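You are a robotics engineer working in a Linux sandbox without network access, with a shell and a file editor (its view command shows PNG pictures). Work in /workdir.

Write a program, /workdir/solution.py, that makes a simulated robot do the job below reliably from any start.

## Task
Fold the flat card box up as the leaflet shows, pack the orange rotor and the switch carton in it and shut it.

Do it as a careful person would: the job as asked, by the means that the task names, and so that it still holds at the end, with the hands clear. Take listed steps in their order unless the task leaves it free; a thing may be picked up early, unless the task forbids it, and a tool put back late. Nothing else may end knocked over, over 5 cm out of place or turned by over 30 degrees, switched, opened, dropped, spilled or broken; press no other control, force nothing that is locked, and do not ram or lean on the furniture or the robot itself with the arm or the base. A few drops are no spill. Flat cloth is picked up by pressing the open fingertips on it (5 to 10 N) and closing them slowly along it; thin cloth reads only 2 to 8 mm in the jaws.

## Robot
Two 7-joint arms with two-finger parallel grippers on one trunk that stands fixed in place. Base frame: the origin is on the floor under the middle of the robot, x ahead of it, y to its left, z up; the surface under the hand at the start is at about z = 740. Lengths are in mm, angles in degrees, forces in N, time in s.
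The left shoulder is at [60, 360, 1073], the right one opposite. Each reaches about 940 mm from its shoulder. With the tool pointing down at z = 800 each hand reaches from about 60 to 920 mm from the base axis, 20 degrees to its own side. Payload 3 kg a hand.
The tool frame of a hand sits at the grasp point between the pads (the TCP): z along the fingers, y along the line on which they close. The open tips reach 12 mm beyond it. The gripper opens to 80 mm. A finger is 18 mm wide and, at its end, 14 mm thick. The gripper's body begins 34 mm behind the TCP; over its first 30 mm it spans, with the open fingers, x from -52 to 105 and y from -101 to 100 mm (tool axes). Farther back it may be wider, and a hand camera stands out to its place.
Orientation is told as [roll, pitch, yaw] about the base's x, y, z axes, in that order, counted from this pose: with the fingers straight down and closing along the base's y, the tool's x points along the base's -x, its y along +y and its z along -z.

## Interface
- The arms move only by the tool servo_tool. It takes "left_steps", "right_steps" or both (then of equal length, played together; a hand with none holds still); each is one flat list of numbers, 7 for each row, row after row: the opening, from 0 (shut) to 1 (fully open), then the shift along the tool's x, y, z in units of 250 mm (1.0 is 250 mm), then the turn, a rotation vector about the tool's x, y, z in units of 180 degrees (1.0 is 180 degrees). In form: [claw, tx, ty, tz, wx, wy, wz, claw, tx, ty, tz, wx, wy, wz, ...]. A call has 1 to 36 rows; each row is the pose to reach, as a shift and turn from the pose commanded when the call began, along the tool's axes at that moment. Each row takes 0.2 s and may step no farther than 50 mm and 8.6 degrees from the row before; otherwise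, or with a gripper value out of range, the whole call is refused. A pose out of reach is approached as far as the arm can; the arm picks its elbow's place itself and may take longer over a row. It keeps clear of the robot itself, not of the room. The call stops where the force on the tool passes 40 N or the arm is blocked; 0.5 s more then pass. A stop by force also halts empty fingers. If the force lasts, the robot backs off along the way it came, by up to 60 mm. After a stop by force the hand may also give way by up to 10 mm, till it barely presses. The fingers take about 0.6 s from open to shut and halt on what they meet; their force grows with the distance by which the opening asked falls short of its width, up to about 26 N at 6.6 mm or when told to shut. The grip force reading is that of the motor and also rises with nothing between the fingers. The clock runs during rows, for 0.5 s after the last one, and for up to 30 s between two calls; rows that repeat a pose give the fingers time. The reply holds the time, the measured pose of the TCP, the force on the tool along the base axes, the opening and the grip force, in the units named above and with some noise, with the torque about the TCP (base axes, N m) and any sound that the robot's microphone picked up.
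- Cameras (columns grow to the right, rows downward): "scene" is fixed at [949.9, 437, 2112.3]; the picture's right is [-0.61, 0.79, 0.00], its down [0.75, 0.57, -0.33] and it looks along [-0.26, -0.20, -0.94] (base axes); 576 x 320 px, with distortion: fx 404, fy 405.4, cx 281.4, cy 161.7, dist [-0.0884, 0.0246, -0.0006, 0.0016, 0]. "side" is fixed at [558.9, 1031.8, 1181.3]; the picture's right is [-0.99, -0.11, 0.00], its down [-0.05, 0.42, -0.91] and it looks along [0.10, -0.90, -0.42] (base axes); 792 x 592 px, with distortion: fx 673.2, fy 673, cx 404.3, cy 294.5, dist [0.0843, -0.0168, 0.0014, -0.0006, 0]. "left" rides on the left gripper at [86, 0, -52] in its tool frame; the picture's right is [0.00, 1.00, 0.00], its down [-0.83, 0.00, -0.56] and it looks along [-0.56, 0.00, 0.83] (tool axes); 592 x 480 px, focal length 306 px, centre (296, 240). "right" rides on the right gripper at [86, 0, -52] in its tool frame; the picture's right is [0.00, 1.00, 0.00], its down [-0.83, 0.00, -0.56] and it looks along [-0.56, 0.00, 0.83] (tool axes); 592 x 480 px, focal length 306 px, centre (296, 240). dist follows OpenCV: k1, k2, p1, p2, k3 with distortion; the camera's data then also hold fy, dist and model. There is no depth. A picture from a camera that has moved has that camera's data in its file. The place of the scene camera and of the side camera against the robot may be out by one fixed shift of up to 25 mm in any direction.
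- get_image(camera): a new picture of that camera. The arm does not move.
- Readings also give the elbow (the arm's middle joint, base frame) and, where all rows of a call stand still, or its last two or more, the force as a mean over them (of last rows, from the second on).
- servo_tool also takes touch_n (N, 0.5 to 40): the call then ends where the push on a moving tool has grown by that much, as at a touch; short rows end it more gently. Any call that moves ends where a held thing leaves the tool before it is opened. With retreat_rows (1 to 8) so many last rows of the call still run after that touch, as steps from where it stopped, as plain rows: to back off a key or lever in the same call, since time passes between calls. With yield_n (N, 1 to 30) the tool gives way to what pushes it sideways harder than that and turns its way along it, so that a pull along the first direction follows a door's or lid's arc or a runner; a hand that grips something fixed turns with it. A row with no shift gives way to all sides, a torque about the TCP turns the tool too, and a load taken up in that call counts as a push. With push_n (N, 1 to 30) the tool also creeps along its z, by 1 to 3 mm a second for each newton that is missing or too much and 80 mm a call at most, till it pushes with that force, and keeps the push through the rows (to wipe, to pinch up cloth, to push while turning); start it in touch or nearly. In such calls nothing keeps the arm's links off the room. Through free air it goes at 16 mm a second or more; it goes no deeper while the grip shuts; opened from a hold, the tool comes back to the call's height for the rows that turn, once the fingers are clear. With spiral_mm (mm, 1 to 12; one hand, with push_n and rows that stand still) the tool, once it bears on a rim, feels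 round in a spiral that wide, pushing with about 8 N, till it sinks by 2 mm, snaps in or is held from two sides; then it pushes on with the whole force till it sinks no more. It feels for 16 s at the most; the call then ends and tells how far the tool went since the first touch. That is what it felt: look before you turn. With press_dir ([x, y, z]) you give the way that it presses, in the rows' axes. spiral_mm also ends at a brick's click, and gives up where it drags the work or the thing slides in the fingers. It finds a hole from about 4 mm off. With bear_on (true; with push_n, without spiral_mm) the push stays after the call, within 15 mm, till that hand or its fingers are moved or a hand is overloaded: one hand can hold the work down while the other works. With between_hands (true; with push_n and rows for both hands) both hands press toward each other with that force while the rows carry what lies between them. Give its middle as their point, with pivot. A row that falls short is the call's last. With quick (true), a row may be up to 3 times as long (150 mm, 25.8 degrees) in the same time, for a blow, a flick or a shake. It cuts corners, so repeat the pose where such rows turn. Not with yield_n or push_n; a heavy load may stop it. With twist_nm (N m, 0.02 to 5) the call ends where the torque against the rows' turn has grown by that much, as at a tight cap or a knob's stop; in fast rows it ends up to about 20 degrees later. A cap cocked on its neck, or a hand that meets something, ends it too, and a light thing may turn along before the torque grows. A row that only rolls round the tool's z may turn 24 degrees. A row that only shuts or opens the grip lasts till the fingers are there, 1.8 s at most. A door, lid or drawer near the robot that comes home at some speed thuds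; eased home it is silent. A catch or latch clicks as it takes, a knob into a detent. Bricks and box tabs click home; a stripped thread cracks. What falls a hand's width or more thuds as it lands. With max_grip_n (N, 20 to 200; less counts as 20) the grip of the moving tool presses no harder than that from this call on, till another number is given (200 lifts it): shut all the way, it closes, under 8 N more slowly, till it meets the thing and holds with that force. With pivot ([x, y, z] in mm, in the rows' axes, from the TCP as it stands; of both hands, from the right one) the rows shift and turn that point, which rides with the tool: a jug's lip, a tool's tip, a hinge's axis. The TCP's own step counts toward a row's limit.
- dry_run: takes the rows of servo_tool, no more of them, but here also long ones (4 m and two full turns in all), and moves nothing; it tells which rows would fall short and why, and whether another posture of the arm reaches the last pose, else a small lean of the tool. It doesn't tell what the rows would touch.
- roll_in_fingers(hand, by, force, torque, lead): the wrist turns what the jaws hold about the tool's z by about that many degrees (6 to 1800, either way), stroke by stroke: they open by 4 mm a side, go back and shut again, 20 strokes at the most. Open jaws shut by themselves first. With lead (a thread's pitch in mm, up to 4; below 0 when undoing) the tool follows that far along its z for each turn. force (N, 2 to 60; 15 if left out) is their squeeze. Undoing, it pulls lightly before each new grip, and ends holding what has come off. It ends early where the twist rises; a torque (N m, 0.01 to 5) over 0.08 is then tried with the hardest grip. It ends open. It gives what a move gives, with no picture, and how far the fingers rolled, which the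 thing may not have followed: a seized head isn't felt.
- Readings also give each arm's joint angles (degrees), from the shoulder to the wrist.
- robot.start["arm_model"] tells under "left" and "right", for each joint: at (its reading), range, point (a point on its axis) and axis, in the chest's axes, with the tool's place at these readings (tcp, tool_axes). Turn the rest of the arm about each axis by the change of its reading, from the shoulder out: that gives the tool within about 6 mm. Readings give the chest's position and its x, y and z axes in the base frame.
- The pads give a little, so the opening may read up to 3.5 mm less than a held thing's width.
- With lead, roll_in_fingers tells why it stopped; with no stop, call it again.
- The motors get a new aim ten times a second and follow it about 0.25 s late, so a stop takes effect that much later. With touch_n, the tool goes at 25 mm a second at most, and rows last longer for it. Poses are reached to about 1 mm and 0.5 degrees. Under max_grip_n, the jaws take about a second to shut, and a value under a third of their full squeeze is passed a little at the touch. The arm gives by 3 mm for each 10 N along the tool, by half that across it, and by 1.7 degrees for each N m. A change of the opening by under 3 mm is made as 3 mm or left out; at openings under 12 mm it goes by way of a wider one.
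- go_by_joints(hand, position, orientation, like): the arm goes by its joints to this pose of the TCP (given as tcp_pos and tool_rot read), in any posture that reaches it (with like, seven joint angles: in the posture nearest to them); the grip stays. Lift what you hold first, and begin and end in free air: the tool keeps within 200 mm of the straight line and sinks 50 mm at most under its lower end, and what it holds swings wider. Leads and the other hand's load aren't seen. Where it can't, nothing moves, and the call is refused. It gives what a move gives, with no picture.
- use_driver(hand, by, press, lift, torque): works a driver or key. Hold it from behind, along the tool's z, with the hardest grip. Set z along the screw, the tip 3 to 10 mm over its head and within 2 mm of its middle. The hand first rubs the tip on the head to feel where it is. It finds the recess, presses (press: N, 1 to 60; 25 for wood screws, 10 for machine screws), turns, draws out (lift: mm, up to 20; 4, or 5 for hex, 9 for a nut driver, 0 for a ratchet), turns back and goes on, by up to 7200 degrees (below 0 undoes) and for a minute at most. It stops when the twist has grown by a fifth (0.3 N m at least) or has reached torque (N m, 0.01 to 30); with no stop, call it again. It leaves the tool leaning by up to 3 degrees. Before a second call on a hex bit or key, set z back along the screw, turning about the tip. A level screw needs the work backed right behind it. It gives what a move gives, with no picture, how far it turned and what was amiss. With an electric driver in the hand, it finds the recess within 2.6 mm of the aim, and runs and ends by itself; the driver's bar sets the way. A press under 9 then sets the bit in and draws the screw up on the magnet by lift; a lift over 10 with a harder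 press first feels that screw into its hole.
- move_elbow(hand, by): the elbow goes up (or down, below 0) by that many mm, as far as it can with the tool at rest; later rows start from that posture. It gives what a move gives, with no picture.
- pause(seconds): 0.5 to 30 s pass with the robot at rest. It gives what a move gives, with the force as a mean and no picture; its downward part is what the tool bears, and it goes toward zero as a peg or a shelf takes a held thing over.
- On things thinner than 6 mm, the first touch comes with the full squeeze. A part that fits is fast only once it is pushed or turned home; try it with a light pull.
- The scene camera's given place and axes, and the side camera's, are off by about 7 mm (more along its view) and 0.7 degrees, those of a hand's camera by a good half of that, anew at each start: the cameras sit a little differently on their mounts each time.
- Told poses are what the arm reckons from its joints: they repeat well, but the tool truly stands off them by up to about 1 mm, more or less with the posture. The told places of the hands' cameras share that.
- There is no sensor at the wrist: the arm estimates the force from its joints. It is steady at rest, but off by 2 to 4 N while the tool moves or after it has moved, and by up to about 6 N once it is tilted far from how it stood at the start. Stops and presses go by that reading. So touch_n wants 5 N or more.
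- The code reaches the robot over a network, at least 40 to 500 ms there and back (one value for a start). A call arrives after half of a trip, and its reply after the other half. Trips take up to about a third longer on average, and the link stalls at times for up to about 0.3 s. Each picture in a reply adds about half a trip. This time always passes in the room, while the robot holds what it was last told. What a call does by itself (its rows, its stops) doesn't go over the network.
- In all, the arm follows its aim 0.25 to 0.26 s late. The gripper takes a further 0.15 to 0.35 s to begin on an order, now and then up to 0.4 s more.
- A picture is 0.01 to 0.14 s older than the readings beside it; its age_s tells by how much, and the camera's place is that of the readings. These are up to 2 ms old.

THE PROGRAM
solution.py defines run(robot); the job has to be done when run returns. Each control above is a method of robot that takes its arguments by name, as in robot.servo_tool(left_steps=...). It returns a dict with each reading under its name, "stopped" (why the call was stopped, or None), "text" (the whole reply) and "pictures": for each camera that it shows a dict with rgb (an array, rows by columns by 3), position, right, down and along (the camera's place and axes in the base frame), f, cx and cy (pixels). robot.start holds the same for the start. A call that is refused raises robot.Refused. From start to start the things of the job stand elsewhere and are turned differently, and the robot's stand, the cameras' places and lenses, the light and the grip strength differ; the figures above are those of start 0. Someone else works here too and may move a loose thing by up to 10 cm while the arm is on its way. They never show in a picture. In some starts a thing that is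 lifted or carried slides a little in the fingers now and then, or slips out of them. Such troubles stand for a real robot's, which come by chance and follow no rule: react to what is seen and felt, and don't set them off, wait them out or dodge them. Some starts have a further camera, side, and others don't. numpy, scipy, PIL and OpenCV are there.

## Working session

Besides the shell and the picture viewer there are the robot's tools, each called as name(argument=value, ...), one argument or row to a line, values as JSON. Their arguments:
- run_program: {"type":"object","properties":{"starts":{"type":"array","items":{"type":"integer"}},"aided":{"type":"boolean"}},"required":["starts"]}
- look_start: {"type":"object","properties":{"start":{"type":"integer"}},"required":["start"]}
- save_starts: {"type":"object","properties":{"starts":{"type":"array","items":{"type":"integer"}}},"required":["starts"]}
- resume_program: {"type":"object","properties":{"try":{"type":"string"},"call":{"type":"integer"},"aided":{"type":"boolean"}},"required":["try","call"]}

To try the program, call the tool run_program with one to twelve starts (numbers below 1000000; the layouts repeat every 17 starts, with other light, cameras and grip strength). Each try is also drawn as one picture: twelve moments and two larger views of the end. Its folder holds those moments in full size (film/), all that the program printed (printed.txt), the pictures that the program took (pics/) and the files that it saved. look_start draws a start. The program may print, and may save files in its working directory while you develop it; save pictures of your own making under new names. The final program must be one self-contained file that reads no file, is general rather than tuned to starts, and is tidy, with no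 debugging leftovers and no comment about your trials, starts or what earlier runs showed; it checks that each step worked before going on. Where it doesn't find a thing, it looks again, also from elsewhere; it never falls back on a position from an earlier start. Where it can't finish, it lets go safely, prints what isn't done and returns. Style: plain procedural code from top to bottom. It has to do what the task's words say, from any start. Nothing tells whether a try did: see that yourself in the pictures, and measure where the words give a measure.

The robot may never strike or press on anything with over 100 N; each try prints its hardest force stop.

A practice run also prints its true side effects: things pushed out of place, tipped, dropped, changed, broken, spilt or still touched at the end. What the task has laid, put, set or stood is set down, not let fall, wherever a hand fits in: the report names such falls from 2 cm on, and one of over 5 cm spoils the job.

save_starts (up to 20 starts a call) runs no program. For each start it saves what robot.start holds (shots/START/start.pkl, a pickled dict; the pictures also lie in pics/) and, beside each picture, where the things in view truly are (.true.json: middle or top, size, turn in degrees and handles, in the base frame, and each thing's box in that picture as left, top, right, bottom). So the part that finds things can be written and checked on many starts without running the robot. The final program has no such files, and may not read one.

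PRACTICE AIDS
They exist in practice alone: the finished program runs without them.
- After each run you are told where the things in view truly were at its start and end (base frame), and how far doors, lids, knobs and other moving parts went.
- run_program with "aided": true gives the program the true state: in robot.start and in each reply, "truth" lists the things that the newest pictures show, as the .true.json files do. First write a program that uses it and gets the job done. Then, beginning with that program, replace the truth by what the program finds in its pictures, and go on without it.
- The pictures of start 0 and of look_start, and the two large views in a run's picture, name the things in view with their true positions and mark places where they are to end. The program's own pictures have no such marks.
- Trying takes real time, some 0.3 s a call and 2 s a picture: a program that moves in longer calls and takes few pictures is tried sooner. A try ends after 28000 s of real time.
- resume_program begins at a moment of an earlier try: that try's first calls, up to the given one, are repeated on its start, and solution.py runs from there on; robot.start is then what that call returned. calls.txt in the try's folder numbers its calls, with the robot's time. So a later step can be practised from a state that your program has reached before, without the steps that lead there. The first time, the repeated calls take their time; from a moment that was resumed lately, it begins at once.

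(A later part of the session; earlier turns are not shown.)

```bash
cd /workdir; cat src/a_core.py src/d_items.py
```

```text
"""Fold the flat card box up, pack the rotor and the switch carton in it, and shut it.

Units are mm, degrees and N. Most points are given in the box frame: its origin
lies on the table under the middle of the box's floor, U runs across the box away
from the robot, V toward the lid and Z up. "Near" and "far" are -U and +U.
"""
import itertools
import re

import cv2
import numpy as np
from scipy.spatial.transform import Rotation

TABLE = 740.0
U, V, Z = np.eye(3)
HANDS = ('left', 'right')
SIGN = {'left': 1, 'right': -1}
SHOULDER = {'left': np.array([60.0, 360.0, 1073.0]), 'right': np.array([60.0, -360.0, 1073.0])}
DOWN = np.diag([-1.0, 1.0, -1.0])   # fingers down, closing along V
TIP = (0, 0, 12)                    # points of the tool: between the fingertips,
HEEL = (9, 0, 12)                   # the tips' edge on the camera's side
TOE = (-9, 0, 12)                   # and their edge on the other side
ELBOW_OUT = [-50, 22, 60, 138, -25, 45, -62]    # a posture of the left arm that leaves room for the right

S = {}                              # what is known of the robot and the box


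class Trouble(Exception):
    """A move did not go as planned; the step may be tried again."""


class GiveUp(Exception):
    """The job cannot be finished."""


# ---------------------------------------------------------------- geometry

def cos_sin(angle):
    return np.cos(np.radians(angle)), np.sin(np.radians(angle))


def turn(axis, angle):
    return cv2.Rodrigues(np.radians(angle) * np.asarray(axis, float))[0]


def ray(angle):
    """Unit vector at this angle from V toward Z."""
    return np.array([0.0, *cos_sin(angle)])


def along(lean=0):
    """Fingers down and closing along V, their tips swung toward +V by lean."""
    return turn(U, lean) @ DOWN


def across(hand, lean=0):
    """Fingers down and closing along U, the hand leaning toward its own arm."""
    return turn(U, -SIGN[hand] * lean) @ turn(Z, -SIGN[hand] * 90) @ DOWN


def flank(rot, toward):
    """The tip corner of shut fingers that leads when they move this way."""
    return (9, 12 * np.sign(rot[:, 1] @ toward), 12)


def set_box(x, y, yaw):
    S['box'] = np.array([x, y, yaw], float)
    S['origin'], S['axes'] = np.array([x, y, TABLE]), turn(Z, yaw)


def in_box(point):
    return S['axes'].T @ (np.asarray(point, float) - S['origin'])


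def place(point, rot, tip=TIP, width=None):
    """Waypoint that puts a point of the tool at a point of the base frame."""
    return np.asarray(point, float) - rot @ np.asarray(tip, float), rot, width


def pose(point, rot, tip=TIP, width=None):
    """Waypoint that puts a point of the tool at a point of the box frame."""
    return place(S['origin'] + S['axes'] @ np.asarray(point, float), S['axes'] @ rot, tip, width)


def stretch(waypoint):
    """How far the right wrist's centre is from its shoulder at this waypoint; 715 mm is the arm's limit."""
    fingers = waypoint[1][:, 2]
    arm = waypoint[0] - 207 * fingers - SHOULDER['right']
    return np.hypot(arm @ fingers, np.linalg.norm(np.cross(arm, fingers)) - 88)


# ---------------------------------------------------------------- moving

def note(reply):
    if 'left_tcp_pos' in reply:
        S['reply'] = reply
    S['clicks'] += sum(line.count('click') for line in reply['text'].split('\n') if 'heard' in line)
    dev_note(reply)  #dev
    return reply


def measured(hand):
    reply = S['reply']
    rot = Rotation.from_euler('xyz', reply[hand + '_tool_rot'], degrees=True).as_matrix() @ DOWN
    return np.array(reply[hand + '_tcp_pos'], float), rot


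def opening(hand):
    return S['reply'][hand + '_gripper_width']


def is_off_aim(hand):
    (position, rot), aim = measured(hand), S['aim'][hand]
    return np.linalg.norm(position - aim[0]) > 2.5 or np.abs(rot - aim[1]).max() > 0.025


def aim_at_measured(hand):
    S['aim'][hand] = (*measured(hand), S['aim'][hand][2])


def tare(hand):
    S['tare'][hand] = np.array(S['reply'][hand + '_wrist_force'], float)


def force(hand):
    """Force on the tool since the last tare, along the box's axes."""
    return S['axes'].T @ (np.array(S['reply'][hand + '_wrist_force']) - S['tare'][hand])


def split(plans, step):
    """Cut the hands' waypoints into rows that the robot accepts, in step with each other."""
    now = {hand: S['aim'][hand] for hand in plans}
    tracks = {hand: [] for hand in plans}
    for i in range(max(len(plan) for plan in plans.values())):
        legs, count = {}, 1
        for hand, plan in plans.items():
            goal = [old if new is None else new for old, new in zip(now[hand], plan[min(i, len(plan) - 1)])]
            shift = goal[0] - now[hand][0]
            twist = Rotation.from_matrix(now[hand][1].T @ goal[1]).as_rotvec()
            count = max(count, np.linalg.norm(shift) / step, np.degrees(np.linalg.norm(twist)) / 8)
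            legs[hand], now[hand] = (now[hand][0], now[hand][1], shift, twist, goal[2]), tuple(goal)
        count = int(np.ceil(count - 1e-6))
        for hand, (start, rot, shift, twist, width) in legs.items():
            for part in np.arange(1, count + 1) / count:
                tracks[hand].append((start + part * shift, rot @ Rotation.from_rotvec(part * twist).as_matrix(), width))
    return tracks


def as_rows(hand, track):
    start, axes, _ = S['aim'][hand]
    rows = []
    for position, rot, width in track:
        rows += [width / 80, *(axes.T @ (position - start) / 250), *(Rotation.from_matrix(axes.T @ rot).as_rotvec() / np.pi)]
    return [float(value) for value in rows]


def go(left=None, right=None, step=40.0, hold=0, jolts=2, **options):
    """Move one or both hands through waypoints (position, axes, opening; None keeps one).

    The move goes on if springy card leaves the fingers, or jolts a hand that holds it down (so many times).
    """
    plans = {hand: plan if isinstance(plan, list) else [plan]
             for hand, plan in zip(HANDS, (left, right)) if plan is not None}
    tracks = {hand: track + track[-1:] * hold for hand, track in split(plans, step).items()}
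    idle = {hand: S['aim'][hand] for hand in HANDS if hand not in tracks}
    for first in range(0, max(len(track) for track in tracks.values()), 36):
        rows = {hand + '_steps': as_rows(hand, track[first:first + 36]) for hand, track in tracks.items()}
        standing = {hand: (*measured(hand), aim[2]) for hand, aim in idle.items()}
        reply = note(S['robot'].servo_tool(**rows, **options))
        if reply['stopped']:
            found = re.search(r'row (\d+)', reply['stopped'])
            rest = {hand: track[first + (int(found.group(1)) - 1 if found else 0):] for hand, track in tracks.items()}
            S['aim'] = {**standing, **{hand: (*measured(hand), track[0][2]) for hand, track in rest.items()}}
            jolted = jolts > 0 and any(hand + ' hand' in reply['stopped'] for hand in idle)
            if not jolted and 'held thing left' not in reply['stopped']:
                raise Trouble(reply['stopped'].split(' (the readings')[0])
            if jolted: log('JOLT', reply['stopped'][:80])  #dev
            if idle:
                go(**idle, jolts=0)     # a stop takes the push off both hands
            return go(**rest, jolts=jolts - jolted, **options)
        S['aim'].update({hand: track[first:first + 36][-1] for hand, track in tracks.items()})
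        short = [hand for hand in tracks if hand + ' hand out of reach' in reply['text'] and is_off_aim(hand)]
        for hand in short:
            aim_at_measured(hand)
        if short:
            raise Trouble('a pose is out of reach')


def move(hand, plan, **options):
    go(**{hand: plan}, **options)


def shift(hand, by, width=None, **options):
    move(hand, (S['aim'][hand][0] + S['axes'] @ np.asarray(by, float), None, width), **options)


def set_jaws(hand, width, hold=3, **options):
    move(hand, (None, None, width), hold=hold, **options)


def raised(hand, height):
    """Waypoint straight above where the hand is aimed, at least this high over the table."""
    position = S['aim'][hand][0].copy()
    position[2] = max(position[2], TABLE + height)
    return position, S['aim'][hand][1], None


def press(hand, point, rot, tip, newtons):
    """Set the tool down on a point of the box and bear on it with this force."""
    point = np.asarray(point, float)
    move(hand, pose(point + 6 * Z, rot, tip), step=20, hold=2)
    tare(hand)
    move(hand, pose(point - newtons / 6 * Z - newtons / 14 * U, rot, tip), step=3, hold=1)
    bear(hand, newtons)


def bear(hand, newtons):
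    """Raise or lower a hand that touches until it bears this force."""
    for _ in range(5):
        excess = force(hand)[2] - newtons
        if abs(excess) < 3:
            return
        shift(hand, [0, 0, np.clip(excess / 3.4, -3, 3)], step=2, hold=1)
    if force(hand)[2] < newtons / 3:
        raise Trouble('the %s hand finds nothing to bear on' % hand)


def within_reach(waypoint):
    """This waypoint of the right hand, drawn toward its shoulder as far as it takes."""
    position, rot, width = waypoint
    while stretch((position, rot)) > 690:
        position = position + 0.01 * (SHOULDER['right'] - position) * [1, 1, 0]
    return position, rot, width


def home_pose(hand):
    if hand == 'left':
        return pose([0, 255, 190], across(hand), width=80)
    return within_reach(pose([0, -125, 190], across(hand), width=80))


def elbow_out():
    """How far the left elbow stands outside the upright plane through its shoulder and its hand."""
    reach = np.cross(Z, measured('left')[0] - SHOULDER['left'])
    return (np.array(S['reply']['left_elbow']) - SHOULDER['left']) @ reach / np.linalg.norm(reach)


def lift_hands(height):
    """Raise both hands to at least this height; they rise together, since one may stand over the other."""
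    heights = {hand: S['aim'][hand][0][2] - TABLE for hand in HANDS}
    rise = height - min(heights.values())
    go(**{hand: raised(hand, min(heights[hand] + rise, height + 90)) for hand in HANDS}, step=25)


def go_home():
    """Lift both hands off the work and bring them to where their cameras see the whole box."""
    lift_hands(130)
    go(**{hand: home_pose(hand) for hand in HANDS}, hold=1)
    st('home out %.0f' % elbow_out())  #dev
    for hand in filter(is_off_aim, HANDS):
        log('offaim', hand, measured(hand)[0] - S['aim'][hand][0])  #dev
        aim_at_measured(hand)
    if elbow_out() < -50:
        position, rot, _ = S['aim']['left']
        angles = Rotation.from_matrix(rot @ DOWN.T).as_euler('xyz', degrees=True)
        try:
            note(S['robot'].go_by_joints(hand='left', position=position.tolist(), orientation=angles.tolist(), like=ELBOW_OUT))
        except S['robot'].Refused:
            log('refused elbow')  #dev
            return
        aim_at_measured('left')
        st('elbow')  #dev


# ---------------------------------------------------------------- the rotor and the carton

# For each item: the turn after which it looks the same, the jaws' opening and the tips' height to grip it,
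# its spot in the box, and places on its top (how far from its middle, how high) to slide it by.
ITEMS = {'rotor': {'period': 90, 'open': 62, 'height': 11.5, 'spot': (34, 28), 'tops': ((0, 19), (4, 19), (8, 19), (32, 7))},
         'carton': {'period': 180, 'open': 70, 'height': 5.0, 'spot': (-42, -18), 'tops': ((0, 18), (10, 18), (17, 18))}}


def leaning(point, yaw, most):
    """Tool axes at this yaw, leaning outward as little as it takes to reach a point; None if it takes more than most."""
    outward = (np.asarray(point) - SHOULDER['right']) * [1, 1, 0]
    for lean in range(0, most + 1, 2):
        rot = turn(np.cross(outward, Z) / np.linalg.norm(outward), lean) @ turn(Z, yaw) @ DOWN
        if stretch(place(point, rot)) < 706:
            return rot
    return None


def grip_place(name):
    """Where the fingertips go to grip an item, and the tool's axes there; None if it lies too far away."""
    x, y, yaw = S['items'][name]
    period = ITEMS[name]['period']
    rot = leaning([x, y, TABLE + 5], (yaw + period / 2 - 15) % period - period / 2 + 15, 6)
    return None if rot is None else (np.array([x, y, TABLE + ITEMS[name]['height'] + 15 * abs(rot[2, 1])]), rot)


def toward_shoulder(point):
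    way = np.append(SHOULDER['right'][:2] - point[:2], 0)
    return way / np.linalg.norm(way)


def draw_place(name):
    """Where the fingertips can bear on a far item, and the tool's axes there; None if even that is too far."""
    way = toward_shoulder(S['items'][name])
    for nearer, height in ITEMS[name]['tops']:
        top = np.array([*S['items'][name][:2], TABLE + height]) + nearer * way
        rot = leaning(top, np.degrees(np.arctan2(-way[1], -way[0])), 25 + height // 2)     # the camera stays off the table
        if rot is not None:
            return top, rot
    return None


def hover_over(name, aim, width):
    """Bring the right hand over the place on an item that aim gives, and find that place again from there."""
    before = None
    for _ in range(5):
        if aim(name) is None:
            raise Trouble('the %s lies too far away' % name)
        point, rot = aim(name)
        if before is not None and np.linalg.norm(point - before) < 15:
            return point, rot
        move('right', place([*point[:2], TABLE + 75], rot, width=width), hold=2)
        find_item(name)
        before = point
    raise Trouble('the %s does not lie still' % name)


def slide_item(top, rot, by):
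    """Bear on an item's top with the shut fingertips and slide it by this much."""
    move('right', place(top + 12 * Z, rot, HEEL), step=15, hold=1)
    move('right', place(top - 2.5 * Z, rot, HEEL), step=2, hold=1)
    st('on top')  #dev
    move('right', place(top - 2.5 * Z + by, rot, HEEL), step=6, hold=1)
    st('drawn')  #dev
    shift('right', [0, 0, 20], step=6)
    shift('right', [0, 0, 40], hold=1)


def draw_nearer(name):
    """Draw an item that is too far away to be gripped toward the robot."""
    top, rot = hover_over(name, draw_place, 0)
    slide_item(top, rot, 55 * toward_shoulder(top))
    find_item(name)


def pick(name):
    """Take an item off the table with the right hand; returns the height of the tips and the tool's axes."""
    attempt('drawing the %s nearer' % name, lambda: grip_place(name), lambda: draw_nearer(name), tries=6)
    move('left', pose([0, 330, 230], across('left')))
    point, rot = hover_over(name, grip_place, ITEMS[name]['open'])
    move('right', place([*point[:2], TABLE + 35], rot))
    move('right', place(point, rot), step=5, hold=1, touch_n=10)
    st('down %s' % name)  #dev
    set_jaws('right', 0, hold=8, max_grip_n=20)
    st('grip ff %.0f' % S['reply']['right_finger_force'])  #dev
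    check_held(name)
    return point[2] - TABLE, rot


def check_held(name):
    """If the fingers have closed on nothing, see where the item is now."""
    if opening('right') < 12:
        move('right', raised('right', 150), step=25)
        set_jaws('right', 80, max_grip_n=200)
        find_item(name)
        raise Trouble('the %s is not in the fingers' % name)


def set_down(waypoint):
    """Lower a held item to this waypoint, or until it bears on something, and let it go."""
    for touch in (9, 10, 11):       # the force reading is rough, so a touch counts only if it comes again
        try:
            move('right', waypoint, step=3, hold=2, touch_n=touch)
            break
        except Trouble:
            log("TOUCH")  #dev
            st('touch')  #dev
            continue
    st('set')  #dev
    set_jaws('right', min(opening('right') + 7, 80), hold=4, max_grip_n=200)
    st('released')  #dev
    shift('right', [0, 0, 30], step=8)


def carry(name, path):
    """Take a held item along waypoints and set it down at the last; where the way is blocked, put it back."""
    position, rot, width = S['aim']['right']
    try:
        shift('right', [0, 0, 10], step=4)
        for waypoint in path[:-1]:
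            move('right', waypoint, step=20)
            st('carry')  #dev
            check_held(name)
    except Trouble:
        if opening('right') < 75:
            move('right', [raised('right', 95), (position + 78 * Z, rot, width)], step=20)
            set_down((position, rot, width))
        raise
    set_down(path[-1])


def park(name, spot):
    """Carry an item, just clear of the table, to a place out of the folding's way."""
    height, rot = pick(name)
    carry(name, [place([*spot, TABLE + height + lift], rot) for lift in (10, 0)])
    shift('right', [0, 0, 35], hold=1)
    find_item(name)


def is_in_box(name):
    return np.abs(in_box([*S['items'][name][:2], TABLE])[:2]).max() < 90


def excess(name):
    """How far (u, v) an item reaches beyond the part of the floor that the wings and the flap leave free."""
    outline = np.array([in_box(point)[:2] for point in np.vstack(item_faces(name, S['items'][name]))])
    return np.maximum(outline.max(0) - (85, 88), 0) + np.minimum(outline.min(0) + (85, 72), 0)


def is_packed(name):
    if not is_in_box(name):
        return False
    move('right', pose([0, 0, 150], across('right'), width=80), hold=1)
    find_item(name)
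    log('inside %s %.0f %.0f %.0f' % (name, *in_box([*S['items'][name][:2], 0])[:2], S['items'][name][2]), excess(name))  #dev
    return not excess(name).any()


def carry_in(name):
    """Set an item down on the floor of the box."""
    height, _ = pick(name)
    u, v = ITEMS[name]['spot']
    heights = (height + 72, height + 28, max(9.5, height + 3))      # any lower, and the gripper's body rests on the walls
    carry(name, [raised('right', height + 84)] + [pose([u, v, z], across('right')) for z in heights])
    S['items'][name] = np.append((S['origin'] + S['axes'] @ [u, v, 0])[:2], 90)


def nudge(name):
    """Slide an item that lies in the box away from its walls."""
    top, rot = np.append(S['items'][name][:2], TABLE + 3 + ITEMS[name]['tops'][0][1]), S['axes'] @ across('right')
    move('right', place(top + 60 * Z, rot, HEEL, 0), hold=3)
    slide_item(top, rot, -S['axes'][:, :2] @ (excess(name) + 8 * np.sign(excess(name))))


def pack(name):
    attempt('packing the ' + name, lambda: is_packed(name), lambda: (nudge if is_in_box(name) else carry_in)(name), tries=5)


def clearance(spot):
    """Distance from a point of the table to where the card and the fingers go while folding."""
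    u, v = spot[:2] - np.array(S['work'])
    return min(np.hypot(max(abs(u) - half, 0), max(front - v, 0)) for half, front in ((158, -162), (98, -206), (28, -245)))


def free_spot(name):
    """A place on the table nearby that is out of the way, clear of the other item and in easy reach."""
    def room(spot):
        others = [np.linalg.norm(spot - item[:2]) - 104 for key, item in S['items'].items() if key != name]
        return min(clearance(spot) - 54, 690 - stretch(place([*spot, TABLE + 5], DOWN)), table_margin(spot) - 32, *others)

    spots = [np.array([x, y], float) for x in range(380, 830, 8) for y in range(-400, 0, 8)]
    spot = max(spots, key=lambda spot: min(room(spot), 12) - 0.02 * np.linalg.norm(spot - S['items'][name][:2]))
    if room(spot) < 0:
        raise GiveUp('finding room for the %s beside the box' % name)
    return spot


def clear_items(room):
    for name in ITEMS:
        attempt('moving the %s aside' % name, lambda: clearance(S['items'][name]) > room, lambda: park(name, free_spot(name)), tries=4)


def work_place():
    """Where both hands reach the blank, with its near side and wing overhanging the table's edge."""
    x = max(np.clip(490, S['edge'] + 92, S['edge'] + 112), 460)
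    return x, np.interp(x, [460, 520], [170, 142])


def arrange():
    """Bring the blank to its place, square to the robot, with the items clear of it."""
    x, y = S['work'] = work_place()
    clear_y = max(y, max(item[1] for item in S['items'].values()) + 270)
    attempt('bringing the blank into reach', lambda: blank_lies_at(x, clear_y), lambda: drag_blank(x, clear_y), tries=6)
    calibrate()
    clear_items(50)
    attempt('bringing the blank into place', lambda: blank_lies_at(x, y), lambda: drag_blank(x, y), tries=6)


def withdraw():
    """Let go of everything and lift both hands clear, as far as that can be done."""
    for action in (let_go, lambda: lift_hands(170)):
        try:
            action()
        except (Trouble, S['robot'].Refused) as trouble:
            print('withdrawing: %s' % trouble)


def run(robot):
    S.update(robot=robot, reply=robot.start, clicks=0, tare={}, items={})
    S['aim'] = {hand: (*measured(hand), 80.0) for hand in HANDS}
    adopt(np.zeros(29))
    dev_start(robot)  #dev
    try:
        if not RESUME:  #dev
            survey()  #undent
            arrange()  #undent
        if angle('inner wall') != 89.5:  #dev
            fold_tray()  #undent
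        fold_lid()
        for name in ('carton', 'rotor'):
            pack(name)
        attempt('shutting the lid', lid_is_shut, shut_lid, [LID])
        print('The box is folded, packed and shut.')
    except (GiveUp, Trouble, robot.Refused) as reason:
        print('Not done: %s, and all that follows it.' % reason)
        log('GIVEUP', reason)  #dev
        withdraw()
```

```bash
cd /workdir; cat src/b_model.py src/b_vision.py src/z_dev.py; cat dev/ed.py; diff dev/src_bak_092/c_steps.py src/c_steps.py | head -120
```

```text
# ---------------------------------------------------------------- the shape of the box

def mirrored(half):
    return half + [(-u, v) for u, v in half[::-1]]


def side_name(sign):
    return 'far ' if sign > 0 else 'near '


def list_panels():
    """Each panel's parent, the way it points from its crease, and its outline in the flat blank, begun on that crease."""
    panels = {
        'floor': (None, V, mirrored([(91.5, -86.5), (91.5, 86.5)])),
        'front wall': ('floor', -V, mirrored([(92.5, -86.5), (92.5, -139.6)])),
        'wall top': ('front wall', -V, mirrored([(89, -139.6), (89, -146.5)])),
        'inner wall': ('wall top', -V, mirrored([(89, -146.5), (86, -198), (69, -198), (67, -200.5), (35, -200.5), (33, -198)])),
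        'back wall': ('floor', V, mirrored([(92.5, 86.5), (92.5, 139.5)])),
        'lid': ('back wall', V, mirrored([(88, 139.5), (88, 302.4)])),
        'flap': ('lid', V, mirrored([(82.5, 302.4), (71, 347.4)]))}
    ear = [(94, 83), (143, 83), (143, 123), (133, 143.2), (94, 143.2)]
    wing = [(87, 146), (97, 147), (107, 154.5), (117, 166.5), (125, 181.5), (132, 196), (132, 278.5), (87, 296.5)]
    for sign in (1, -1):
        side = side_name(sign) + 'side'
        panels[side] = ('floor', sign * U, [(sign * u, v) for u, v in ((91.5, -83), (145, -83), (145, 83), (91.5, 83))])
        panels[side_name(sign) + 'front ear'] = (side, -V, [(sign * u, -v) for u, v in ear])
        panels[side_name(sign) + 'back ear'] = (side, V, [(sign * u, v) for u, v in ear])
        panels[side_name(sign) + 'wing'] = ('lid', sign * U, [(sign * u, v) for u, v in wing])
    return panels


PANELS = list_panels()
NAMES = list(PANELS)
SIDES = ['near side', 'far side']
EARS = [name for name in NAMES if name.endswith(' ear')]
FRONT = ['front wall', 'wall top', 'inner wall']
LID = ['back wall', 'lid', 'flap']
OUTLINES = [np.array([(u, v, 0) for u, v in outline], float) for _, _, outline in PANELS.values()]


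def draw_blank():
    """Map of the flat blank, in mm from (-200, -250), that holds each panel's number and -1 elsewhere."""
    blank = np.full((650, 400), -1, np.int16)
    for number, outline in enumerate(OUTLINES):
        cv2.fillPoly(blank, [np.int32(np.round(outline[:, :2] + (200, 250)))], number)
    return blank


BLANK = draw_blank()


def panel_at(points):
    cells = np.clip(np.round(points[..., :2] + (200, 250)), 0, (399, 649)).astype(int)
    return BLANK[cells[..., 1], cells[..., 0]]


def list_marks():
    """Points along the panels' free edges and creases: place, direction, panel, and whether it is on a crease."""
    marks = []
    for number, outline in enumerate(OUTLINES[1:], 1):
        outward = PANELS[NAMES[number]][1]
        for start, end in zip(outline, np.roll(outline, -1, 0)):
            length = np.linalg.norm(end - start)
            way = (end - start) / length
            for point in start + np.outer(np.arange(length % 6 / 2 + 3, length - 2, 6), way):
                creased = abs((point - outline[0]) @ outward) < 0.1
                if creased or set(panel_at(point + np.outer([-3, 3], np.cross(way, Z)))) <= {number, -1}:
                    marks.append((point, way, number, creased))
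    return [np.array(column) for column in zip(*marks)]


MARKS, MARK_WAYS, MARK_PANELS, MARK_CREASES = list_marks()

# The model is one vector: the box's x, y and yaw, its creases' angles, and how each hand's camera sits on its mount.
POSE = [0, 1, 2]
HINGE = {name: number + 2 for number, name in enumerate(NAMES) if number}
MOUNT = {'left': list(range(17, 23)), 'right': list(range(23, 29))}


def angle(name):
    return S['model'][HINGE[name]]


def panel_frames(model):
    """Rotations and shifts that take each panel's middle plane from the flat blank to the base frame."""
    rots, shifts = [turn(Z, model[2])], [np.array([model[0], model[1], TABLE + 1.5])]
    for number, (parent, outward, _) in enumerate(list(PANELS.values())[1:], 1):
        above, bend, crease = NAMES.index(parent), turn((outward[1], -outward[0], 0), model[number + 2]), OUTLINES[number][0]
        rots.append(rots[above] @ bend)
        shifts.append(shifts[above] + rots[above] @ (crease - bend @ crease))
    return np.array(rots), np.array(shifts)


def box_faces(model):
    return [outline @ rot.T + shift for outline, rot, shift in zip(OUTLINES, *panel_frames(model))]


# ---------------------------------------------------------------- pictures

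def make_view(picture, hand):
    """A hand camera's picture as maps of its colours, balanced on the blue of the table."""
    def tones(blur):
        red, green, blue = cv2.split(np.log(cv2.GaussianBlur(picture['rgb'].astype(np.float32), (0, 0), blur) + 6))
        return green, red - blue, green - (red + blue) / 2

    light, warm, green = tones(1.4)
    bluish = (warm < -0.03) & (light > 3.5) & (np.abs(green) < 0.12)
    if bluish.mean() > 0.01:
        table = bluish & (warm < np.percentile(warm[bluish], 30) + 0.12)
        warm, green = warm - np.median(warm[table]) - 0.4, green - np.median(green[table])
    centre = np.array([picture['cx'], picture['cy']]) - 0.5
    rows, columns = np.indices(light.shape)
    clear = (rows - centre[1] < 0.26 * picture['f']) | (np.abs(columns - centre[0]) < 0.31 * picture['f'])    # of the fingers
    red = warm / 2 - green
    shade = np.maximum(np.log(200) - light - red, 0)    # card looks redder in the shade
    rotor = np.clip(np.minimum(red - 0.2 * shade - 0.31, green + 0.15) / 0.05, -1, 1)
    carton = np.clip(np.minimum((green - 0.2) / 0.05, (0.2 - warm) / 0.1), -1, 1)
    carton = cv2.morphologyEx(carton, cv2.MORPH_CLOSE, np.ones((9, 9), np.uint8))
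    card = np.clip(np.minimum(warm / 0.15, (green - 0.014) / 0.018), -1, 1) * (warm < 1.3) * (carton < 0)
    sharp_light, sharp_warm, _ = tones(0.8)
    return {'hand': hand, 'position': np.array(picture['position'], float), 'f': picture['f'], 'centre': centre,
            'axes': np.array([picture['right'], picture['down'], picture['along']], float), 'clear': np.float32(clear),
            'card': card * clear, 'rotor': rotor * clear, 'carton': carton * clear, 'table': np.float32((warm < -0.15) & clear),
            'tones': np.dstack([sharp_light, sharp_warm])}


def camera(view, model):
    """The camera's place and axes, corrected for how it sits on its mount."""
    mount = model[MOUNT[view['hand']]]
    return view['position'] + mount[:3] @ view['axes'], turn(mount[3:], 1) @ view['axes']


def project(view, model, points):
    position, axes = camera(view, model)
    local = (points - position) @ axes.T
    return view['centre'] + view['f'] * local[..., :2] / np.maximum(local[..., 2:], 15)


def unproject(view, pixel, height):
    """The point at this height over the table that a pixel shows."""
    position, axes = camera(view, S['model'])
    way = np.append((pixel - view['centre']) / view['f'], 1) @ axes
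    return position + way * (TABLE + height - position[2]) / way[2]


def sample(image, pixels):
    return cv2.remap(image, pixels.astype(np.float32), None, cv2.INTER_LINEAR)


def overlap(view, colour, model, faces):
    """Pixels of this colour that the faces cover, less the other pixels that they cover."""
    mask = np.zeros(view['clear'].shape, np.uint8)
    for face in faces:
        cv2.fillPoly(mask, [np.int32(project(view, model, face) * 16)], 1, shift=4)
    return cv2.mean(view[colour], mask)[0] * cv2.countNonZero(mask)


def mark_points(frames, lifts):
    rots, shifts = frames[0][MARK_PANELS], frames[1][MARK_PANELS]
    return np.einsum('nij,nj->ni', rots, MARKS + np.outer(lifts, Z)) + shifts


def marks_in_view(view, model, frames):
    """The marks that show in a view: which, how far off the card's middle, their pixels, normals and spacing."""
    rots, shifts = frames
    eyes = np.einsum('kji,kj->ki', rots, camera(view, model)[0] - shifts)
    lifts = (1.5 * np.sign(eyes[:, 2]) * np.interp(np.abs(rots[:, 2, 2]), [0.5, 0.9], [0, 1]))[MARK_PANELS]
    points = mark_points(frames, lifts)
    sight = (points[None] - shifts[:, None]) @ rots - eyes[:, None]
    part = -eyes[:, None, 2] / np.where(sight[..., 2] == 0, 1e-9, sight[..., 2])
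    crossed = panel_at(eyes[:, None] + np.clip(part, 0, 1)[..., None] * sight) == np.arange(len(NAMES))[:, None]
    hidden = (crossed & (part > 0) & (part < 0.985) & (MARK_PANELS != np.arange(len(NAMES))[:, None])).any(0)
    pixels = project(view, model, points)
    ways = project(view, model, points + np.einsum('nij,nj->ni', rots[MARK_PANELS], MARK_WAYS)) - pixels
    spacing = np.linalg.norm(ways, axis=1) + 1e-9
    inside = sample(view['clear'], pixels[None])[0] > 0.5
    inside &= np.all(np.abs(pixels - view['centre']) < view['centre'] - 8, axis=1)
    shown = inside & ~hidden & (points[:, 2] > TABLE - 5) & (~MARK_CREASES | (np.abs(model[MARK_PANELS + 2]) > 45))
    return shown, lifts, pixels[shown], (ways[:, ::-1] * (1, -1) / spacing[:, None])[shown], 6 * spacing[shown]


def contrast(view, pixels, normals, offsets):
    """How sharply the picture changes across each mark, at these distances from it."""
    line = pixels[:, None] + normals[:, None] * offsets[:, None]
    change = 0
    for aside in (-2, 0, 2):
        moved = line + aside * normals[:, None, ::-1] * (1, -1)
        change += sample(view['tones'], moved + normals[:, None]) - sample(view['tones'], moved - normals[:, None])
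    return np.linalg.norm(change, axis=2) / 3


def likeness(views, model):
    """How well the model's outline and edges agree with the views."""
    frames, faces, total = panel_frames(model), box_faces(model), 0
    for view in views:
        total += overlap(view, 'card', model, faces)
        shown, _, pixels, normals, spacing = marks_in_view(view, model, frames)
        if shown.any():
            strength = contrast(view, pixels, normals, np.array([-1.5, 0, 1.5])) @ [0.3, 0.4, 0.3]
            total += 8 * spacing @ (np.minimum(strength / 0.25, 1) - 0.4)
    return total


def climb(score, start, units, steps):
    """Raise a score by changing one number at a time, in ever smaller steps; units maps index to step size."""
    best, top = start.copy(), score(start)
    for step in steps:
        improved = True
        while improved:
            improved = False
            for (index, unit), sign in itertools.product(units.items(), (1, -1)):
                trial = best.copy()
                trial[index] += sign * step * unit
                value = score(trial)
                if value > top + 1:
                    best, top, improved = trial, value, True
    return best


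def settle(views, start, spreads, reaches):
    """Fit the model's edges to the pictures' by least squares; spreads maps index to how far it may be off."""
    model, free, stiffness = start.copy(), list(spreads), 2 / np.array(list(spreads.values()))
    for reach in reaches:
        nudged = [model + 0.1 * np.eye(len(model))[index] for index in free]
        frames, nudged_frames = panel_frames(model), [panel_frames(other) for other in nudged]
        slopes, gaps = [np.diag(stiffness)], [stiffness * (start - model)[free]]
        for view in views:
            shown, lifts, pixels, normals, _ = marks_in_view(view, model, frames)
            if not shown.any():
                continue
            offsets = np.arange(-reach, reach + 0.1, 0.5)
            strength = contrast(view, pixels, normals, offsets)
            weights = strength ** 4 * np.exp(-(offsets / reach) ** 2) + 1e-12
            gap = weights @ offsets / weights.sum(1)
            trust = np.minimum(strength.max(1) / 0.3, 1) ** 2 / np.hypot(1, 3 * gap / reach)
            moves = [project(view, other, mark_points(moved, lifts)[shown]) - pixels for other, moved in zip(nudged, nudged_frames)]
            slopes.append(trust[:, None] * np.einsum('kni,ni->nk', moves, normals) / 0.1)
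            gaps.append(trust * gap)
        model[free] += np.linalg.lstsq(np.vstack(slopes), np.concatenate(gaps), rcond=None)[0]
    return model


def box_overlap(views, model, colour='card'):
    faces = box_faces(model)
    return sum(overlap(view, colour, model, faces) for view in views)


def box_shows(views, model):
    """Whether the model's outline is in view and is mostly filled with card."""
    return box_overlap(views, model) > 0.45 * max(box_overlap(views, model, 'clear'), 12000)


def fit_outline(views, start, steps):
    return climb(lambda model: box_overlap(views, model), start, {0: 1, 1: 1, 2: 0.3}, steps)


def search_box(views, start):
    """Find the box, folded as far as it is, anywhere on the table."""
    seeds = [np.r_[seed, start[3:]] for seed in itertools.product(range(450, 851, 80), range(-200, 441, 80), range(-180, 180, 30))]
    seeds.sort(key=lambda model: -box_overlap(views, model))
    return max((fit_outline(views, seed, (32, 16, 8, 4, 2)) for seed in seeds[:12]), key=lambda model: box_overlap(views, model))


def fit_box(views, start, chains=(), loose=()):
    """Find the box again: the creases of each chain may have turned by any angle, the loose ones by a little."""
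    def score(model):
        return likeness(views, model)

    free = [HINGE[name] for name in (*itertools.chain(*chains), *loose)]
    model = start.copy()
    for _ in range(2):
        for chain in chains:
            grid = {1: range(-92, 125, 4), 2: range(0, 100, 9), 3: range(0, 100, 18)}[len(chain)]
            trials = [model] + [model.copy() for _ in range(len(grid) ** len(chain))]
            for trial, angles in zip(trials[1:], itertools.product(grid, repeat=len(chain))):
                trial[[HINGE[name] for name in chain]] = angles
            model = max(trials, key=score)
        before = model
        model = fit_outline(views, model, (32, 16, 8, 4, 2))
        model = climb(score, model, {0: 1, 1: 1, 2: 0.3, **dict.fromkeys(free, 2)}, (4, 2, 1))
        if np.linalg.norm((model - before)[POSE] * (1, 1, 3)) < 3:
            break
    return settle(views, model, {0: 5, 1: 5, 2: 2, **dict.fromkeys(free, 3)}, (3, 3, 3, 3))


def fit_mounts(views, start):
    """Find how the cameras sit on their mounts from views of the flat blank, taken with the hands turned two ways."""
    spreads = {0: 20, 1: 20, 2: 5}
    for hand in HANDS:
        spreads.update(zip(MOUNT[hand], (3, 3, 8, 0.4, 0.4, 0.5)))
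    return settle(views, fit_outline(views, start, (16, 8, 4, 2)), spreads, (14, 14, 10, 10, 7, 5, 4, 3, 3, 3, 3))


def item_faces(name, spot):
    """Flat faces that make up an item lying at (x, y, yaw); the jaws close across its yaw."""
    if name == 'carton':
        rim = np.array([(42.5, 22.5, 0), (-42.5, 22.5, 0), (-42.5, -22.5, 0), (42.5, -22.5, 0)])
        faces = [rim + 18 * Z] + [np.array([a, b, b + 18 * Z, a + 18 * Z]) for a, b in zip(rim, np.roll(rim, 1, 0))]
    else:
        c, s = cos_sin(np.arange(0, 360, 20))
        chord = 15 * s * (1 + 0.45 * c)
        blade = np.c_[32 + 17.5 * c, 6 + 0.97 * chord, 6 + 0.24 * chord]
        faces = [np.c_[14 * c, 14 * s, 0 * c + z] for z in (0, 6, 12, 19)] + [blade @ turn(Z, a).T for a in (45, 135, 225, 315)]
< truncated lines 305-385 >
...rch the whole table for an item."""
    for views in overviews():
        spot = spot_item(name, views)
        if spot is not None:
            return spot
    raise GiveUp('finding the ' + name)


def find_item(name):
    """Find an item again with the right hand, which hovers where it last was."""
    spot = spot_item(name, [take_view('right')])
    if spot is None:
        move('right', within_reach(raised('right', 230)), hold=1)
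        spot = spot_item(name, [take_view('right')])
    if spot is None:
        spot = search_item(name)
        leave_overview()
        go_home()
    S['items'][name] = spot


def survey():
    """Find the blank, both items and the table's edges."""
    views = find_box()
    for name in ('rotor', 'carton'):
        spot = spot_item(name, views)
        S['items'][name] = search_item(name) if spot is None else spot
    map_table(views)
    stage('survey')  #dev
    leave_overview()


def look(chains=(), loose=()):
    """Bring the hands home and measure the box again; see fit_box for the arguments."""
    for _ in range(4):
        try:
            go_home()
        except Trouble as trouble:
            print('lifting the hands: %s' % trouble)
            log('TROUBLE home', str(trouble)[:90])  #dev
            continue
        expected = np.r_[S['box'], S['model'][3:]]
        S['views'] = [take_view(hand) for hand in HANDS]
        model = fit_box(S['views'], expected, chains, loose)
        if not box_shows(S['views'], model):
            find_box()
            leave_overview()
            continue
        adopt(model)
        for name in ITEMS:
            spot = spot_item(name, S['views'])
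            if spot is not None:
                S['items'][name] = spot
        if np.all(np.abs(model - expected)[POSE] < (35, 35, 10)):
            return
    raise GiveUp('finding the box')


def calibrate():
    """Measure the hands' cameras against the flat blank; the folding wants it known to about a millimetre."""
    for _ in range(3):
        look()
        before = S['model']
        go(left=pose([-55, 255, 200], DOWN), right=within_reach(pose([-55, -125, 200], DOWN)), hold=1)
        views = [take_view(hand) for hand in HANDS] + S['views']
        adopt(fit_mounts(views, before))
        if box_overlap(views, S['model']) > 0.8 * box_overlap(views, S['model'], 'clear'):
            stage('calib')  #dev
            return go_home()
        adopt(before)
    raise GiveUp('measuring the blank')

import pickle, json
np.set_printoptions(precision=1, suppress=True, linewidth=200)
DEV = dict(T={}, calls=0, shown={}, rec=[])
TN = {'near side': 'left side', 'far side': 'right side', 'near front ear': 'left front ear', 'far front ear': 'right front ear', 'near back ear': 'left back ear', 'far back ear': 'right back ear', 'front wall': 'front wall', 'wall top': 'wall top', 'inner wall': 'inner wall', 'back wall': 'back wall', 'lid': 'lid', 'flap': 'lid flap', 'near wing': 'left lid wing', 'far wing': 'right lid wing'}
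SH = dict(zip(TN, 'Ns Fs NF FF NB FB fw wt iw bw lid flap Nw Fw'.split()))
LAY = {(639,216):(468,-255),(599,76):(357,-310),(634,163):(457,-250),(665,265):(514,-196),(605,74):(386,-270),(746,295):(510,-289),(696,204):(482,-290),(670,100):(500,-320),(570,187):(360,-250),(655,-17):(503,-345),(644,115):(332,-300),(568,65):(350,-310),(652,215):(460,-235),(587,126):(421,-255),(569,142):(360,-290),(539,113):(421,-260),(535,155):(414,-245)}
AM = {'left': {'at': [22.4, -3.34, 4.91, 120.94, 0.4, 62.33, 27.03], 'point': [[60.0, 360.0, 0.0], [60.0, 360.0, 0.0], [43.0, 367.0, 315.5], [116.2, 329.2, 320.3], [452.7, 156.1, 215.4], [452.7, 156.1, 215.4], [531.1, 115.8, 108.5]], 'axis': [[0.0, 0.0, -1.0], [0.3811, 0.9245, 0.0], [0.0539, -0.0222, -0.9983], [0.4587, 0.8886, 0.005], [-0.7885, 0.4044, 0.4635], [0.4558, 0.8901, -0.0012], [-0.0004, 0.0015, 1.0]], 'tcp': [531.1, 115.6, 8.5], 'tool_axes': [[-1.0, 0.0016, -0.0004], [0.0016, 1.0, -0.0015], [0.0004, -0.0015, -1.0]]}, 'right': {'at': [2.9, -10.7, 4.22, 139.84, 1.01, 50.85, 6.4], 'point': [[60.0, -360.0, 0.0], [60.0, -360.0, 0.0], [1.4, -363.0, 310.5], [81.8, -352.8, 325.8], [429.3, -312.3, 147.2], [429.3, -312.3, 147.2], [516.7, -302.4, 40.2]], 'axis': [[0.0, 0.0, 1.0], [-0.0507, 0.9987, 0.0], [-0.1855, -0.0094, 0.9826], [-0.1228, 0.9923, -0.0137], [0.7705, 0.0866, -0.6315], [-0.1117, 0.9937, 0.0], [-0.0001, 0.0, -1.0]], 'tcp': [516.7, -302.4, -59.8], 'tool_axes': [[-1.0, -0.0002, 0.0001], [-0.0002, 1.0, 0.0], [-0.0001, 0.0, -1.0]]}}
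def fk(h, q):
    m = AM[h]; Rr = np.eye(3); t = np.zeros(3); P = []; A = []
    for p, a, d in zip(m['point'], m['axis'], np.array(q) - m['at']):
        p = np.array(p); a = np.array(a); P.append(Rr @ p + t); A.append(Rr @ a)
        Q = Rotation.from_rotvec(a * np.radians(d)).as_matrix(); t = t + Rr @ (p - Q @ p); Rr = Rr @ Q
    o = np.array([0, 0, 1073.0])
    return np.array(P) + o, np.array(A), Rr @ np.array(m['tcp']) + t + o, Rr @ np.array(m['tool_axes']).T
def caps(h, q):
    P, A, p, R = fk(h, q); w = P[5]; b = A[5] * (1 if h == 'right' else -1); f = A[4] * np.sign(A[4] @ (w - P[3])); x, y, z = R.T
    return {'upper': (P[1], P[2], 65), 'elbow': (P[3] - 55 * A[3], P[3] + 55 * A[3], 58), 'fore': (w - 310 * f, w - 210 * f, 58), 'thin': (w - 200 * f + 70 * b, w + 80 * b, 32),
            'head': (w, w + 75 * b, 50), 'l6': (w, p - 207 * z, 48), 'l7': (p - 130 * z, p - 250 * z, 45), 'body': (p - 65 * z - 72 * y, p - 65 * z + 72 * y, 32),
            'block': (p - 50 * z - 38 * x, p - 110 * z - 38 * x, 16), 'cam': (p - 56 * z + 88 * x, p - 100 * z + 40 * x, 18)}
def gap(ql, qr):
    a = caps('left', ql); b = caps('right', qr); s = np.linspace(0, 1, 14)[:, None]; best = []
    for i, (p0, p1, r) in a.items():
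        for j, (q0, q1, t) in b.items():
            best.append((np.linalg.norm((p0 + s * (p1 - p0))[:, None] - (q0 + s * (q1 - q0))[None], axis=2).min() - r - t, i, j))
    return min(best)
def swivel(h, q=None):
    P, A, p, R = fk(h, q); ax = P[5] - P[1]; ax /= np.linalg.norm(ax); e = P[3] - P[1]; e -= ax * (e @ ax)
    up = np.array([0, 0, 1.]) - ax * ax[2]; up /= np.linalg.norm(up); out = np.cross(up, ax) * (1 if h == 'left' else -1)
    return np.degrees(np.arctan2(e @ out, e @ up))
def log(*a, file='log.txt'):
    with open(file, 'a') as f: print(*a, file=f)
def detail(*a): log(*a, file='detail.txt')
def dev_note(r):
    DEV['calls'] += 1
    for t in r.get('truth') or []: DEV['T'][t['name'].replace('flat card box ', '')] = t
    DEV['seen'] = [t['name'].replace('flat card box ', '') for t in r.get('truth') or []]
    S.setdefault('fresh', set()).update(DEV['seen'])
    extra = [l for l in r['text'].split('\n') if l and not l.startswith(('left_', 'right_', 'chest', 'clock', 'left joints', 'right joints', 'stops so far', 'picture', 'camera'))]
    extra = ' | '.join(extra).replace('(the readings are from after the stop); the commanded pose is now the measured one', '').replace('; the commanded pose is now the measured one', '')
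    if extra and 'left_tcp_pos' in r and not r.get('pictures'): detail('   >>', extra[:170])
    if 'leant' in extra or 'thud' in extra or 'crack' in extra: log('   >>', extra[:120])
def dev_start(robot):
    global RESUME
    RESUME, STATE = RESUMES[min(RESUMES, key=lambda c: abs(c - robot.start['clock']))] if robot.start['clock'] > 1 else (0, None)
    dev_note(robot.start); DEV['calls'] = RESUME
    if RESUME:
        S.update(STATE); adopt(S['model']); S['margins'] = np.full((225, 325), 99.); S['views'] = [take_view(h) for h in HANDS]
        if S['clicks'] and angle('front wall') > 82 and angle('wall top') + angle('inner wall') > 155:
            S['model'][[HINGE[n] for n in NAMES[1:] if 'side' in n or 'ear' in n.split() or n in ('front wall', 'wall top', 'inner wall')]] = 89.5
def true_box():
    T = DEV['T']; b = T['flat card box']; yaw = b['yaw']; c = np.array(b['centre'], float)
    ref = {'left side': (-91.5, 0), 'right side': (91.5, 0), 'front wall': (0, -86.5), 'back wall': (0, 86.5)}
    if abs(T.get('back wall', {'now': 9})['now']) < 1.5:
        ref['lid'] = (0, 139.5)
        if abs(T.get('lid', {'now': 9})['now']) < 1.5: ref['lid flap'] = (0, 302.4)
    ks = [k for k in ref if k in S['fresh']]
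    if len(ks) >= 3:
        A = np.array([(0, 0)] + [ref[k] for k in ks], float); Q = np.array([c[:2]] + [T[k]['pivot'][:2] for k in ks], float); a = A - A.mean(0); q = Q - Q.mean(0)
        y = np.degrees(np.arctan2((a[:, 0] * q[:, 1] - a[:, 1] * q[:, 0]).sum(), (a * q).sum())); yaw = np.clip(y, yaw - .5, yaw + .5)
        c = Q.mean(0) - turn(Z, yaw)[:2, :2] @ A.mean(0)
    return np.array([c[0], c[1], yaw])
def dev_record(c):
    T = DEV['T']
    if c == 'left': S['fresh'] = set(DEV['seen'])
    if 'flat card box' in T:
        log(json.dumps(dict(call=DEV['calls'], cam=c, box=list(true_box()), angles={k: T[v]['now'] for k, v in TN.items() if v in T}, seen=DEV['seen'], items={n: T[n] for n in ('orange rotor', 'switch carton') if n in T}, hands={h: [measured(h)[0].tolist(), measured(h)[1].tolist(), opening(h)] for h in HANDS})), file='truth.jsonl')
    else: log(json.dumps(dict(call=DEV['calls'], cam=c, model=list(S['model']))), file='truth.jsonl')
def dev_angles(every=False):
    T = DEV['T']; out = []
    for k, v in TN.items():
        if v in T and (abs(T[v]['now'] - DEV['shown'].get((every, k), 0)) > 0.9): DEV['shown'][every, k] = T[v]['now']; out.append('%s=%.0f' % (SH[k], T[v]['now']))
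    return ' '.join(out)
def st(tag):
    r = S['reply']; s = '%s #%d t=%.0f ' % (tag, DEV['calls'], r['clock'])
    for h in HANDS:
        p, R = measured(h); q = in_box(p + R[:, 2] * 12)
        if q[2] < 150 or 'lift' in tag: s += '%s %.0f %.0f %.1f F %.0f %.0f %.0f%s ' % (h[0].upper(), *q, *(S['axes'].T @ r[h + '_wrist_force']), ' w%.0f' % opening(h) if opening(h) > 1 else '')
    g = gap(r['left_joint angles'], r['right_joint angles'])
    s += 'sw%.0f/%.0f ' % tuple(swivel(h, r[h + '_joint angles']) for h in HANDS) + ('gap%.0f %s-%s ' % g if g[0] < 22 else '')
    if 'flat card box' in DEV['T']:
        b = DEV['T']['flat card box']; s += '| %.0f %.0f y%.0f%s ' % (*in_box(b['centre'])[:2], b['yaw'], ' t%.0f' % b['tilt'] if b['tilt'] else '') + dev_angles()
    detail(s.replace('-0 ', '0 '))
def stage(what):
    s = '%s #%d t=%.0f box %.0f %.0f %.1f ' % (''.join(w[:5] for w in what.replace('the ', '').split()), DEV['calls'], S['reply']['clock'], *S['box'])
    T = DEV['T']
    if 'flat card box' in T: s += 'e %.1f %.1f %.1f ' % tuple(S['box'] - true_box())
    for k, v in TN.items():
        tr = T[v]['now'] if v in T else None
        if abs(angle(k) - DEV['shown'].get(('v', k), 0)) > 3.5 or tr is not None and abs(tr - DEV['shown'].get(('t', k), 0)) > 3.5:
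            DEV['shown']['v', k] = angle(k); DEV['shown']['t', k] = tr or 0; s += '%s=%.0f%s ' % (SH[k], angle(k), '' if tr is None else '/%.0f' % tr)
    if any(w in what for w in ('aside', 'nearer', 'survey')): s += ' '.join('%s %.0f %.0f %.0f' % (k, *v) for k, v in S['items'].items())
    if 'survey' in what: s += ' edge %.0f' % S['edge']
    log(s); detail('==', s)
    with np.printoptions(precision=4): log(DEV['calls'], repr({k: S[k] for k in ('model', 'items', 'edge', 'work', 'clicks') if k in S}).replace('\n', ''), file='states.txt')
import re
def sub(path, old, new):
    s=open(path).read(); assert s.count(old)==1,(path,old,s.count(old)); open(path,'w').write(s.replace(old,new))
def func(path, name, new):
    s=open(path).read(); m=re.search(r'^def %s\(.*?(?=^def |^# ---|\Z)'%name, s, re.S|re.M); assert m,name
    open(path,'w').write(s[:m.start()]+(new.strip('\n')+'\n\n\n' if new else '')+s[m.end():])
A='/workdir/src/a_core.py'; M='/workdir/src/b_model.py'; B='/workdir/src/b_vision.py'; C='/workdir/src/c_steps.py'; D='/workdir/src/d_items.py'; ZD='/workdir/src/z_dev.py'
304,305c304,305
<         for z in (15, -1):
<             at(z, 16)
---
>         for z, jaws in ((9, opening('right')), (15, 16), (-1, 16)):
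>             at(z, jaws)
315c315
<     attempt('turning up the front strip', lambda: front_bend() > 9, curl_front, [FRONT])
---
>     attempt('turning up the front strip', lambda: front_bend() > 9, curl_front, [FRONT], tries=5)
422a423,427
> def lid_angle():
>     """The lid's angle from the table: 0 lying open, 180 shut."""
>     return angle('back wall') + angle('lid')
> 
> 
462c467,468
<         return pose(on_lid(a - lid, lid, distance), along(-min(48, 177 - a)), tip, width)
---
>         _, v, z = on_lid(a - lid, lid, distance)
>         return pose([0, v, max(z, 52)], along(-min(48, 177 - a)), tip, width)   # any lower, and the gripper's body meets the table
464c470
<     rest = angle('back wall') + angle('lid') - 4
---
>     rest = lid_angle() - 4
499a506,523
> def lay_lid_back():
>     """Draw a lid that has sprung open back onto the table; bent as it is, its wings would land on the back ears."""
>     def by_flap(wall, ahead=0, depth=25):
>         return pose(on_lid(wall, lid, 162.9, 0) + 45 * ray(wall + lid + 57) - ahead * V - depth * Z, rot, TOE, 0)
> 
>     wall, lid, rot = angle('back wall'), angle('lid'), across('left', 10)
>     move('left', pose([0, 255, 270], rot, width=0))
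>     hold_front()
>     move('left', [by_flap(wall, 45, -40), by_flap(wall, 45)], step=20)
>     move('left', [by_flap(a) for a in np.linspace(wall, 0, 12)], step=10)
>     st('drawn')  #dev
>     arc = [pose(on_lid(0, a, 150, -1.5), rot, HEEL) for a in np.linspace(lid - 10, 1, 8)]
>     move('left', arc, step=8, hold=10)
>     st('flat')  #dev
>     move('left', arc[::-1] + [by_flap(0, 60, -40)], step=10)
>     st('released')  #dev
> 
> 
501c525,529
<     if angle('back wall') + angle('lid') < 155:
---
>     if lid_angle() < 155:
>         if angle('lid') > 33:
>             attempt('laying the lid back', lambda: angle('lid') < 20, lay_lid_back, [LID])
>         if lid_angle() < 17:
>             fold_lid()
506,507c534,537
<         move('left', (position + [0, 0, 50], rot, width))
<         move('left', (position, rot, width), step=4, hold=1)
---
>         back = position + S['axes'] @ (12 * V)      # the back wall leans out a little
>         move('left', (back + 50 * Z, rot, width))
>         move('left', [(back, rot, width), (position, rot, width)], step=4, hold=1)
>         st('again')  #dev
518c548
<     return abs(angle('back wall') - 90) < 8 and abs(angle('back wall') + angle('lid') - 180) < 5
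---
>     return abs(angle('back wall') - 90) < 8 and abs(lid_angle() - 180) < 5
524c554
<         attempt('lifting the ' + name, lambda: angle(name) > 18, lambda: lift_side(hand), [[name]])
---
>         attempt('lifting the ' + name, lambda: angle(name) > 18, lambda: lift_side(hand), [[name]], tries=5)
539c569
<     attempt('raising the back wall', lambda: angle('back wall') > 16, raise_back_wall, [['back wall']], ['lid', 'flap'])
---
>     attempt('raising the back wall', lambda: lid_angle() > 17, raise_back_wall, [['back wall']], ['lid', 'flap'])
```

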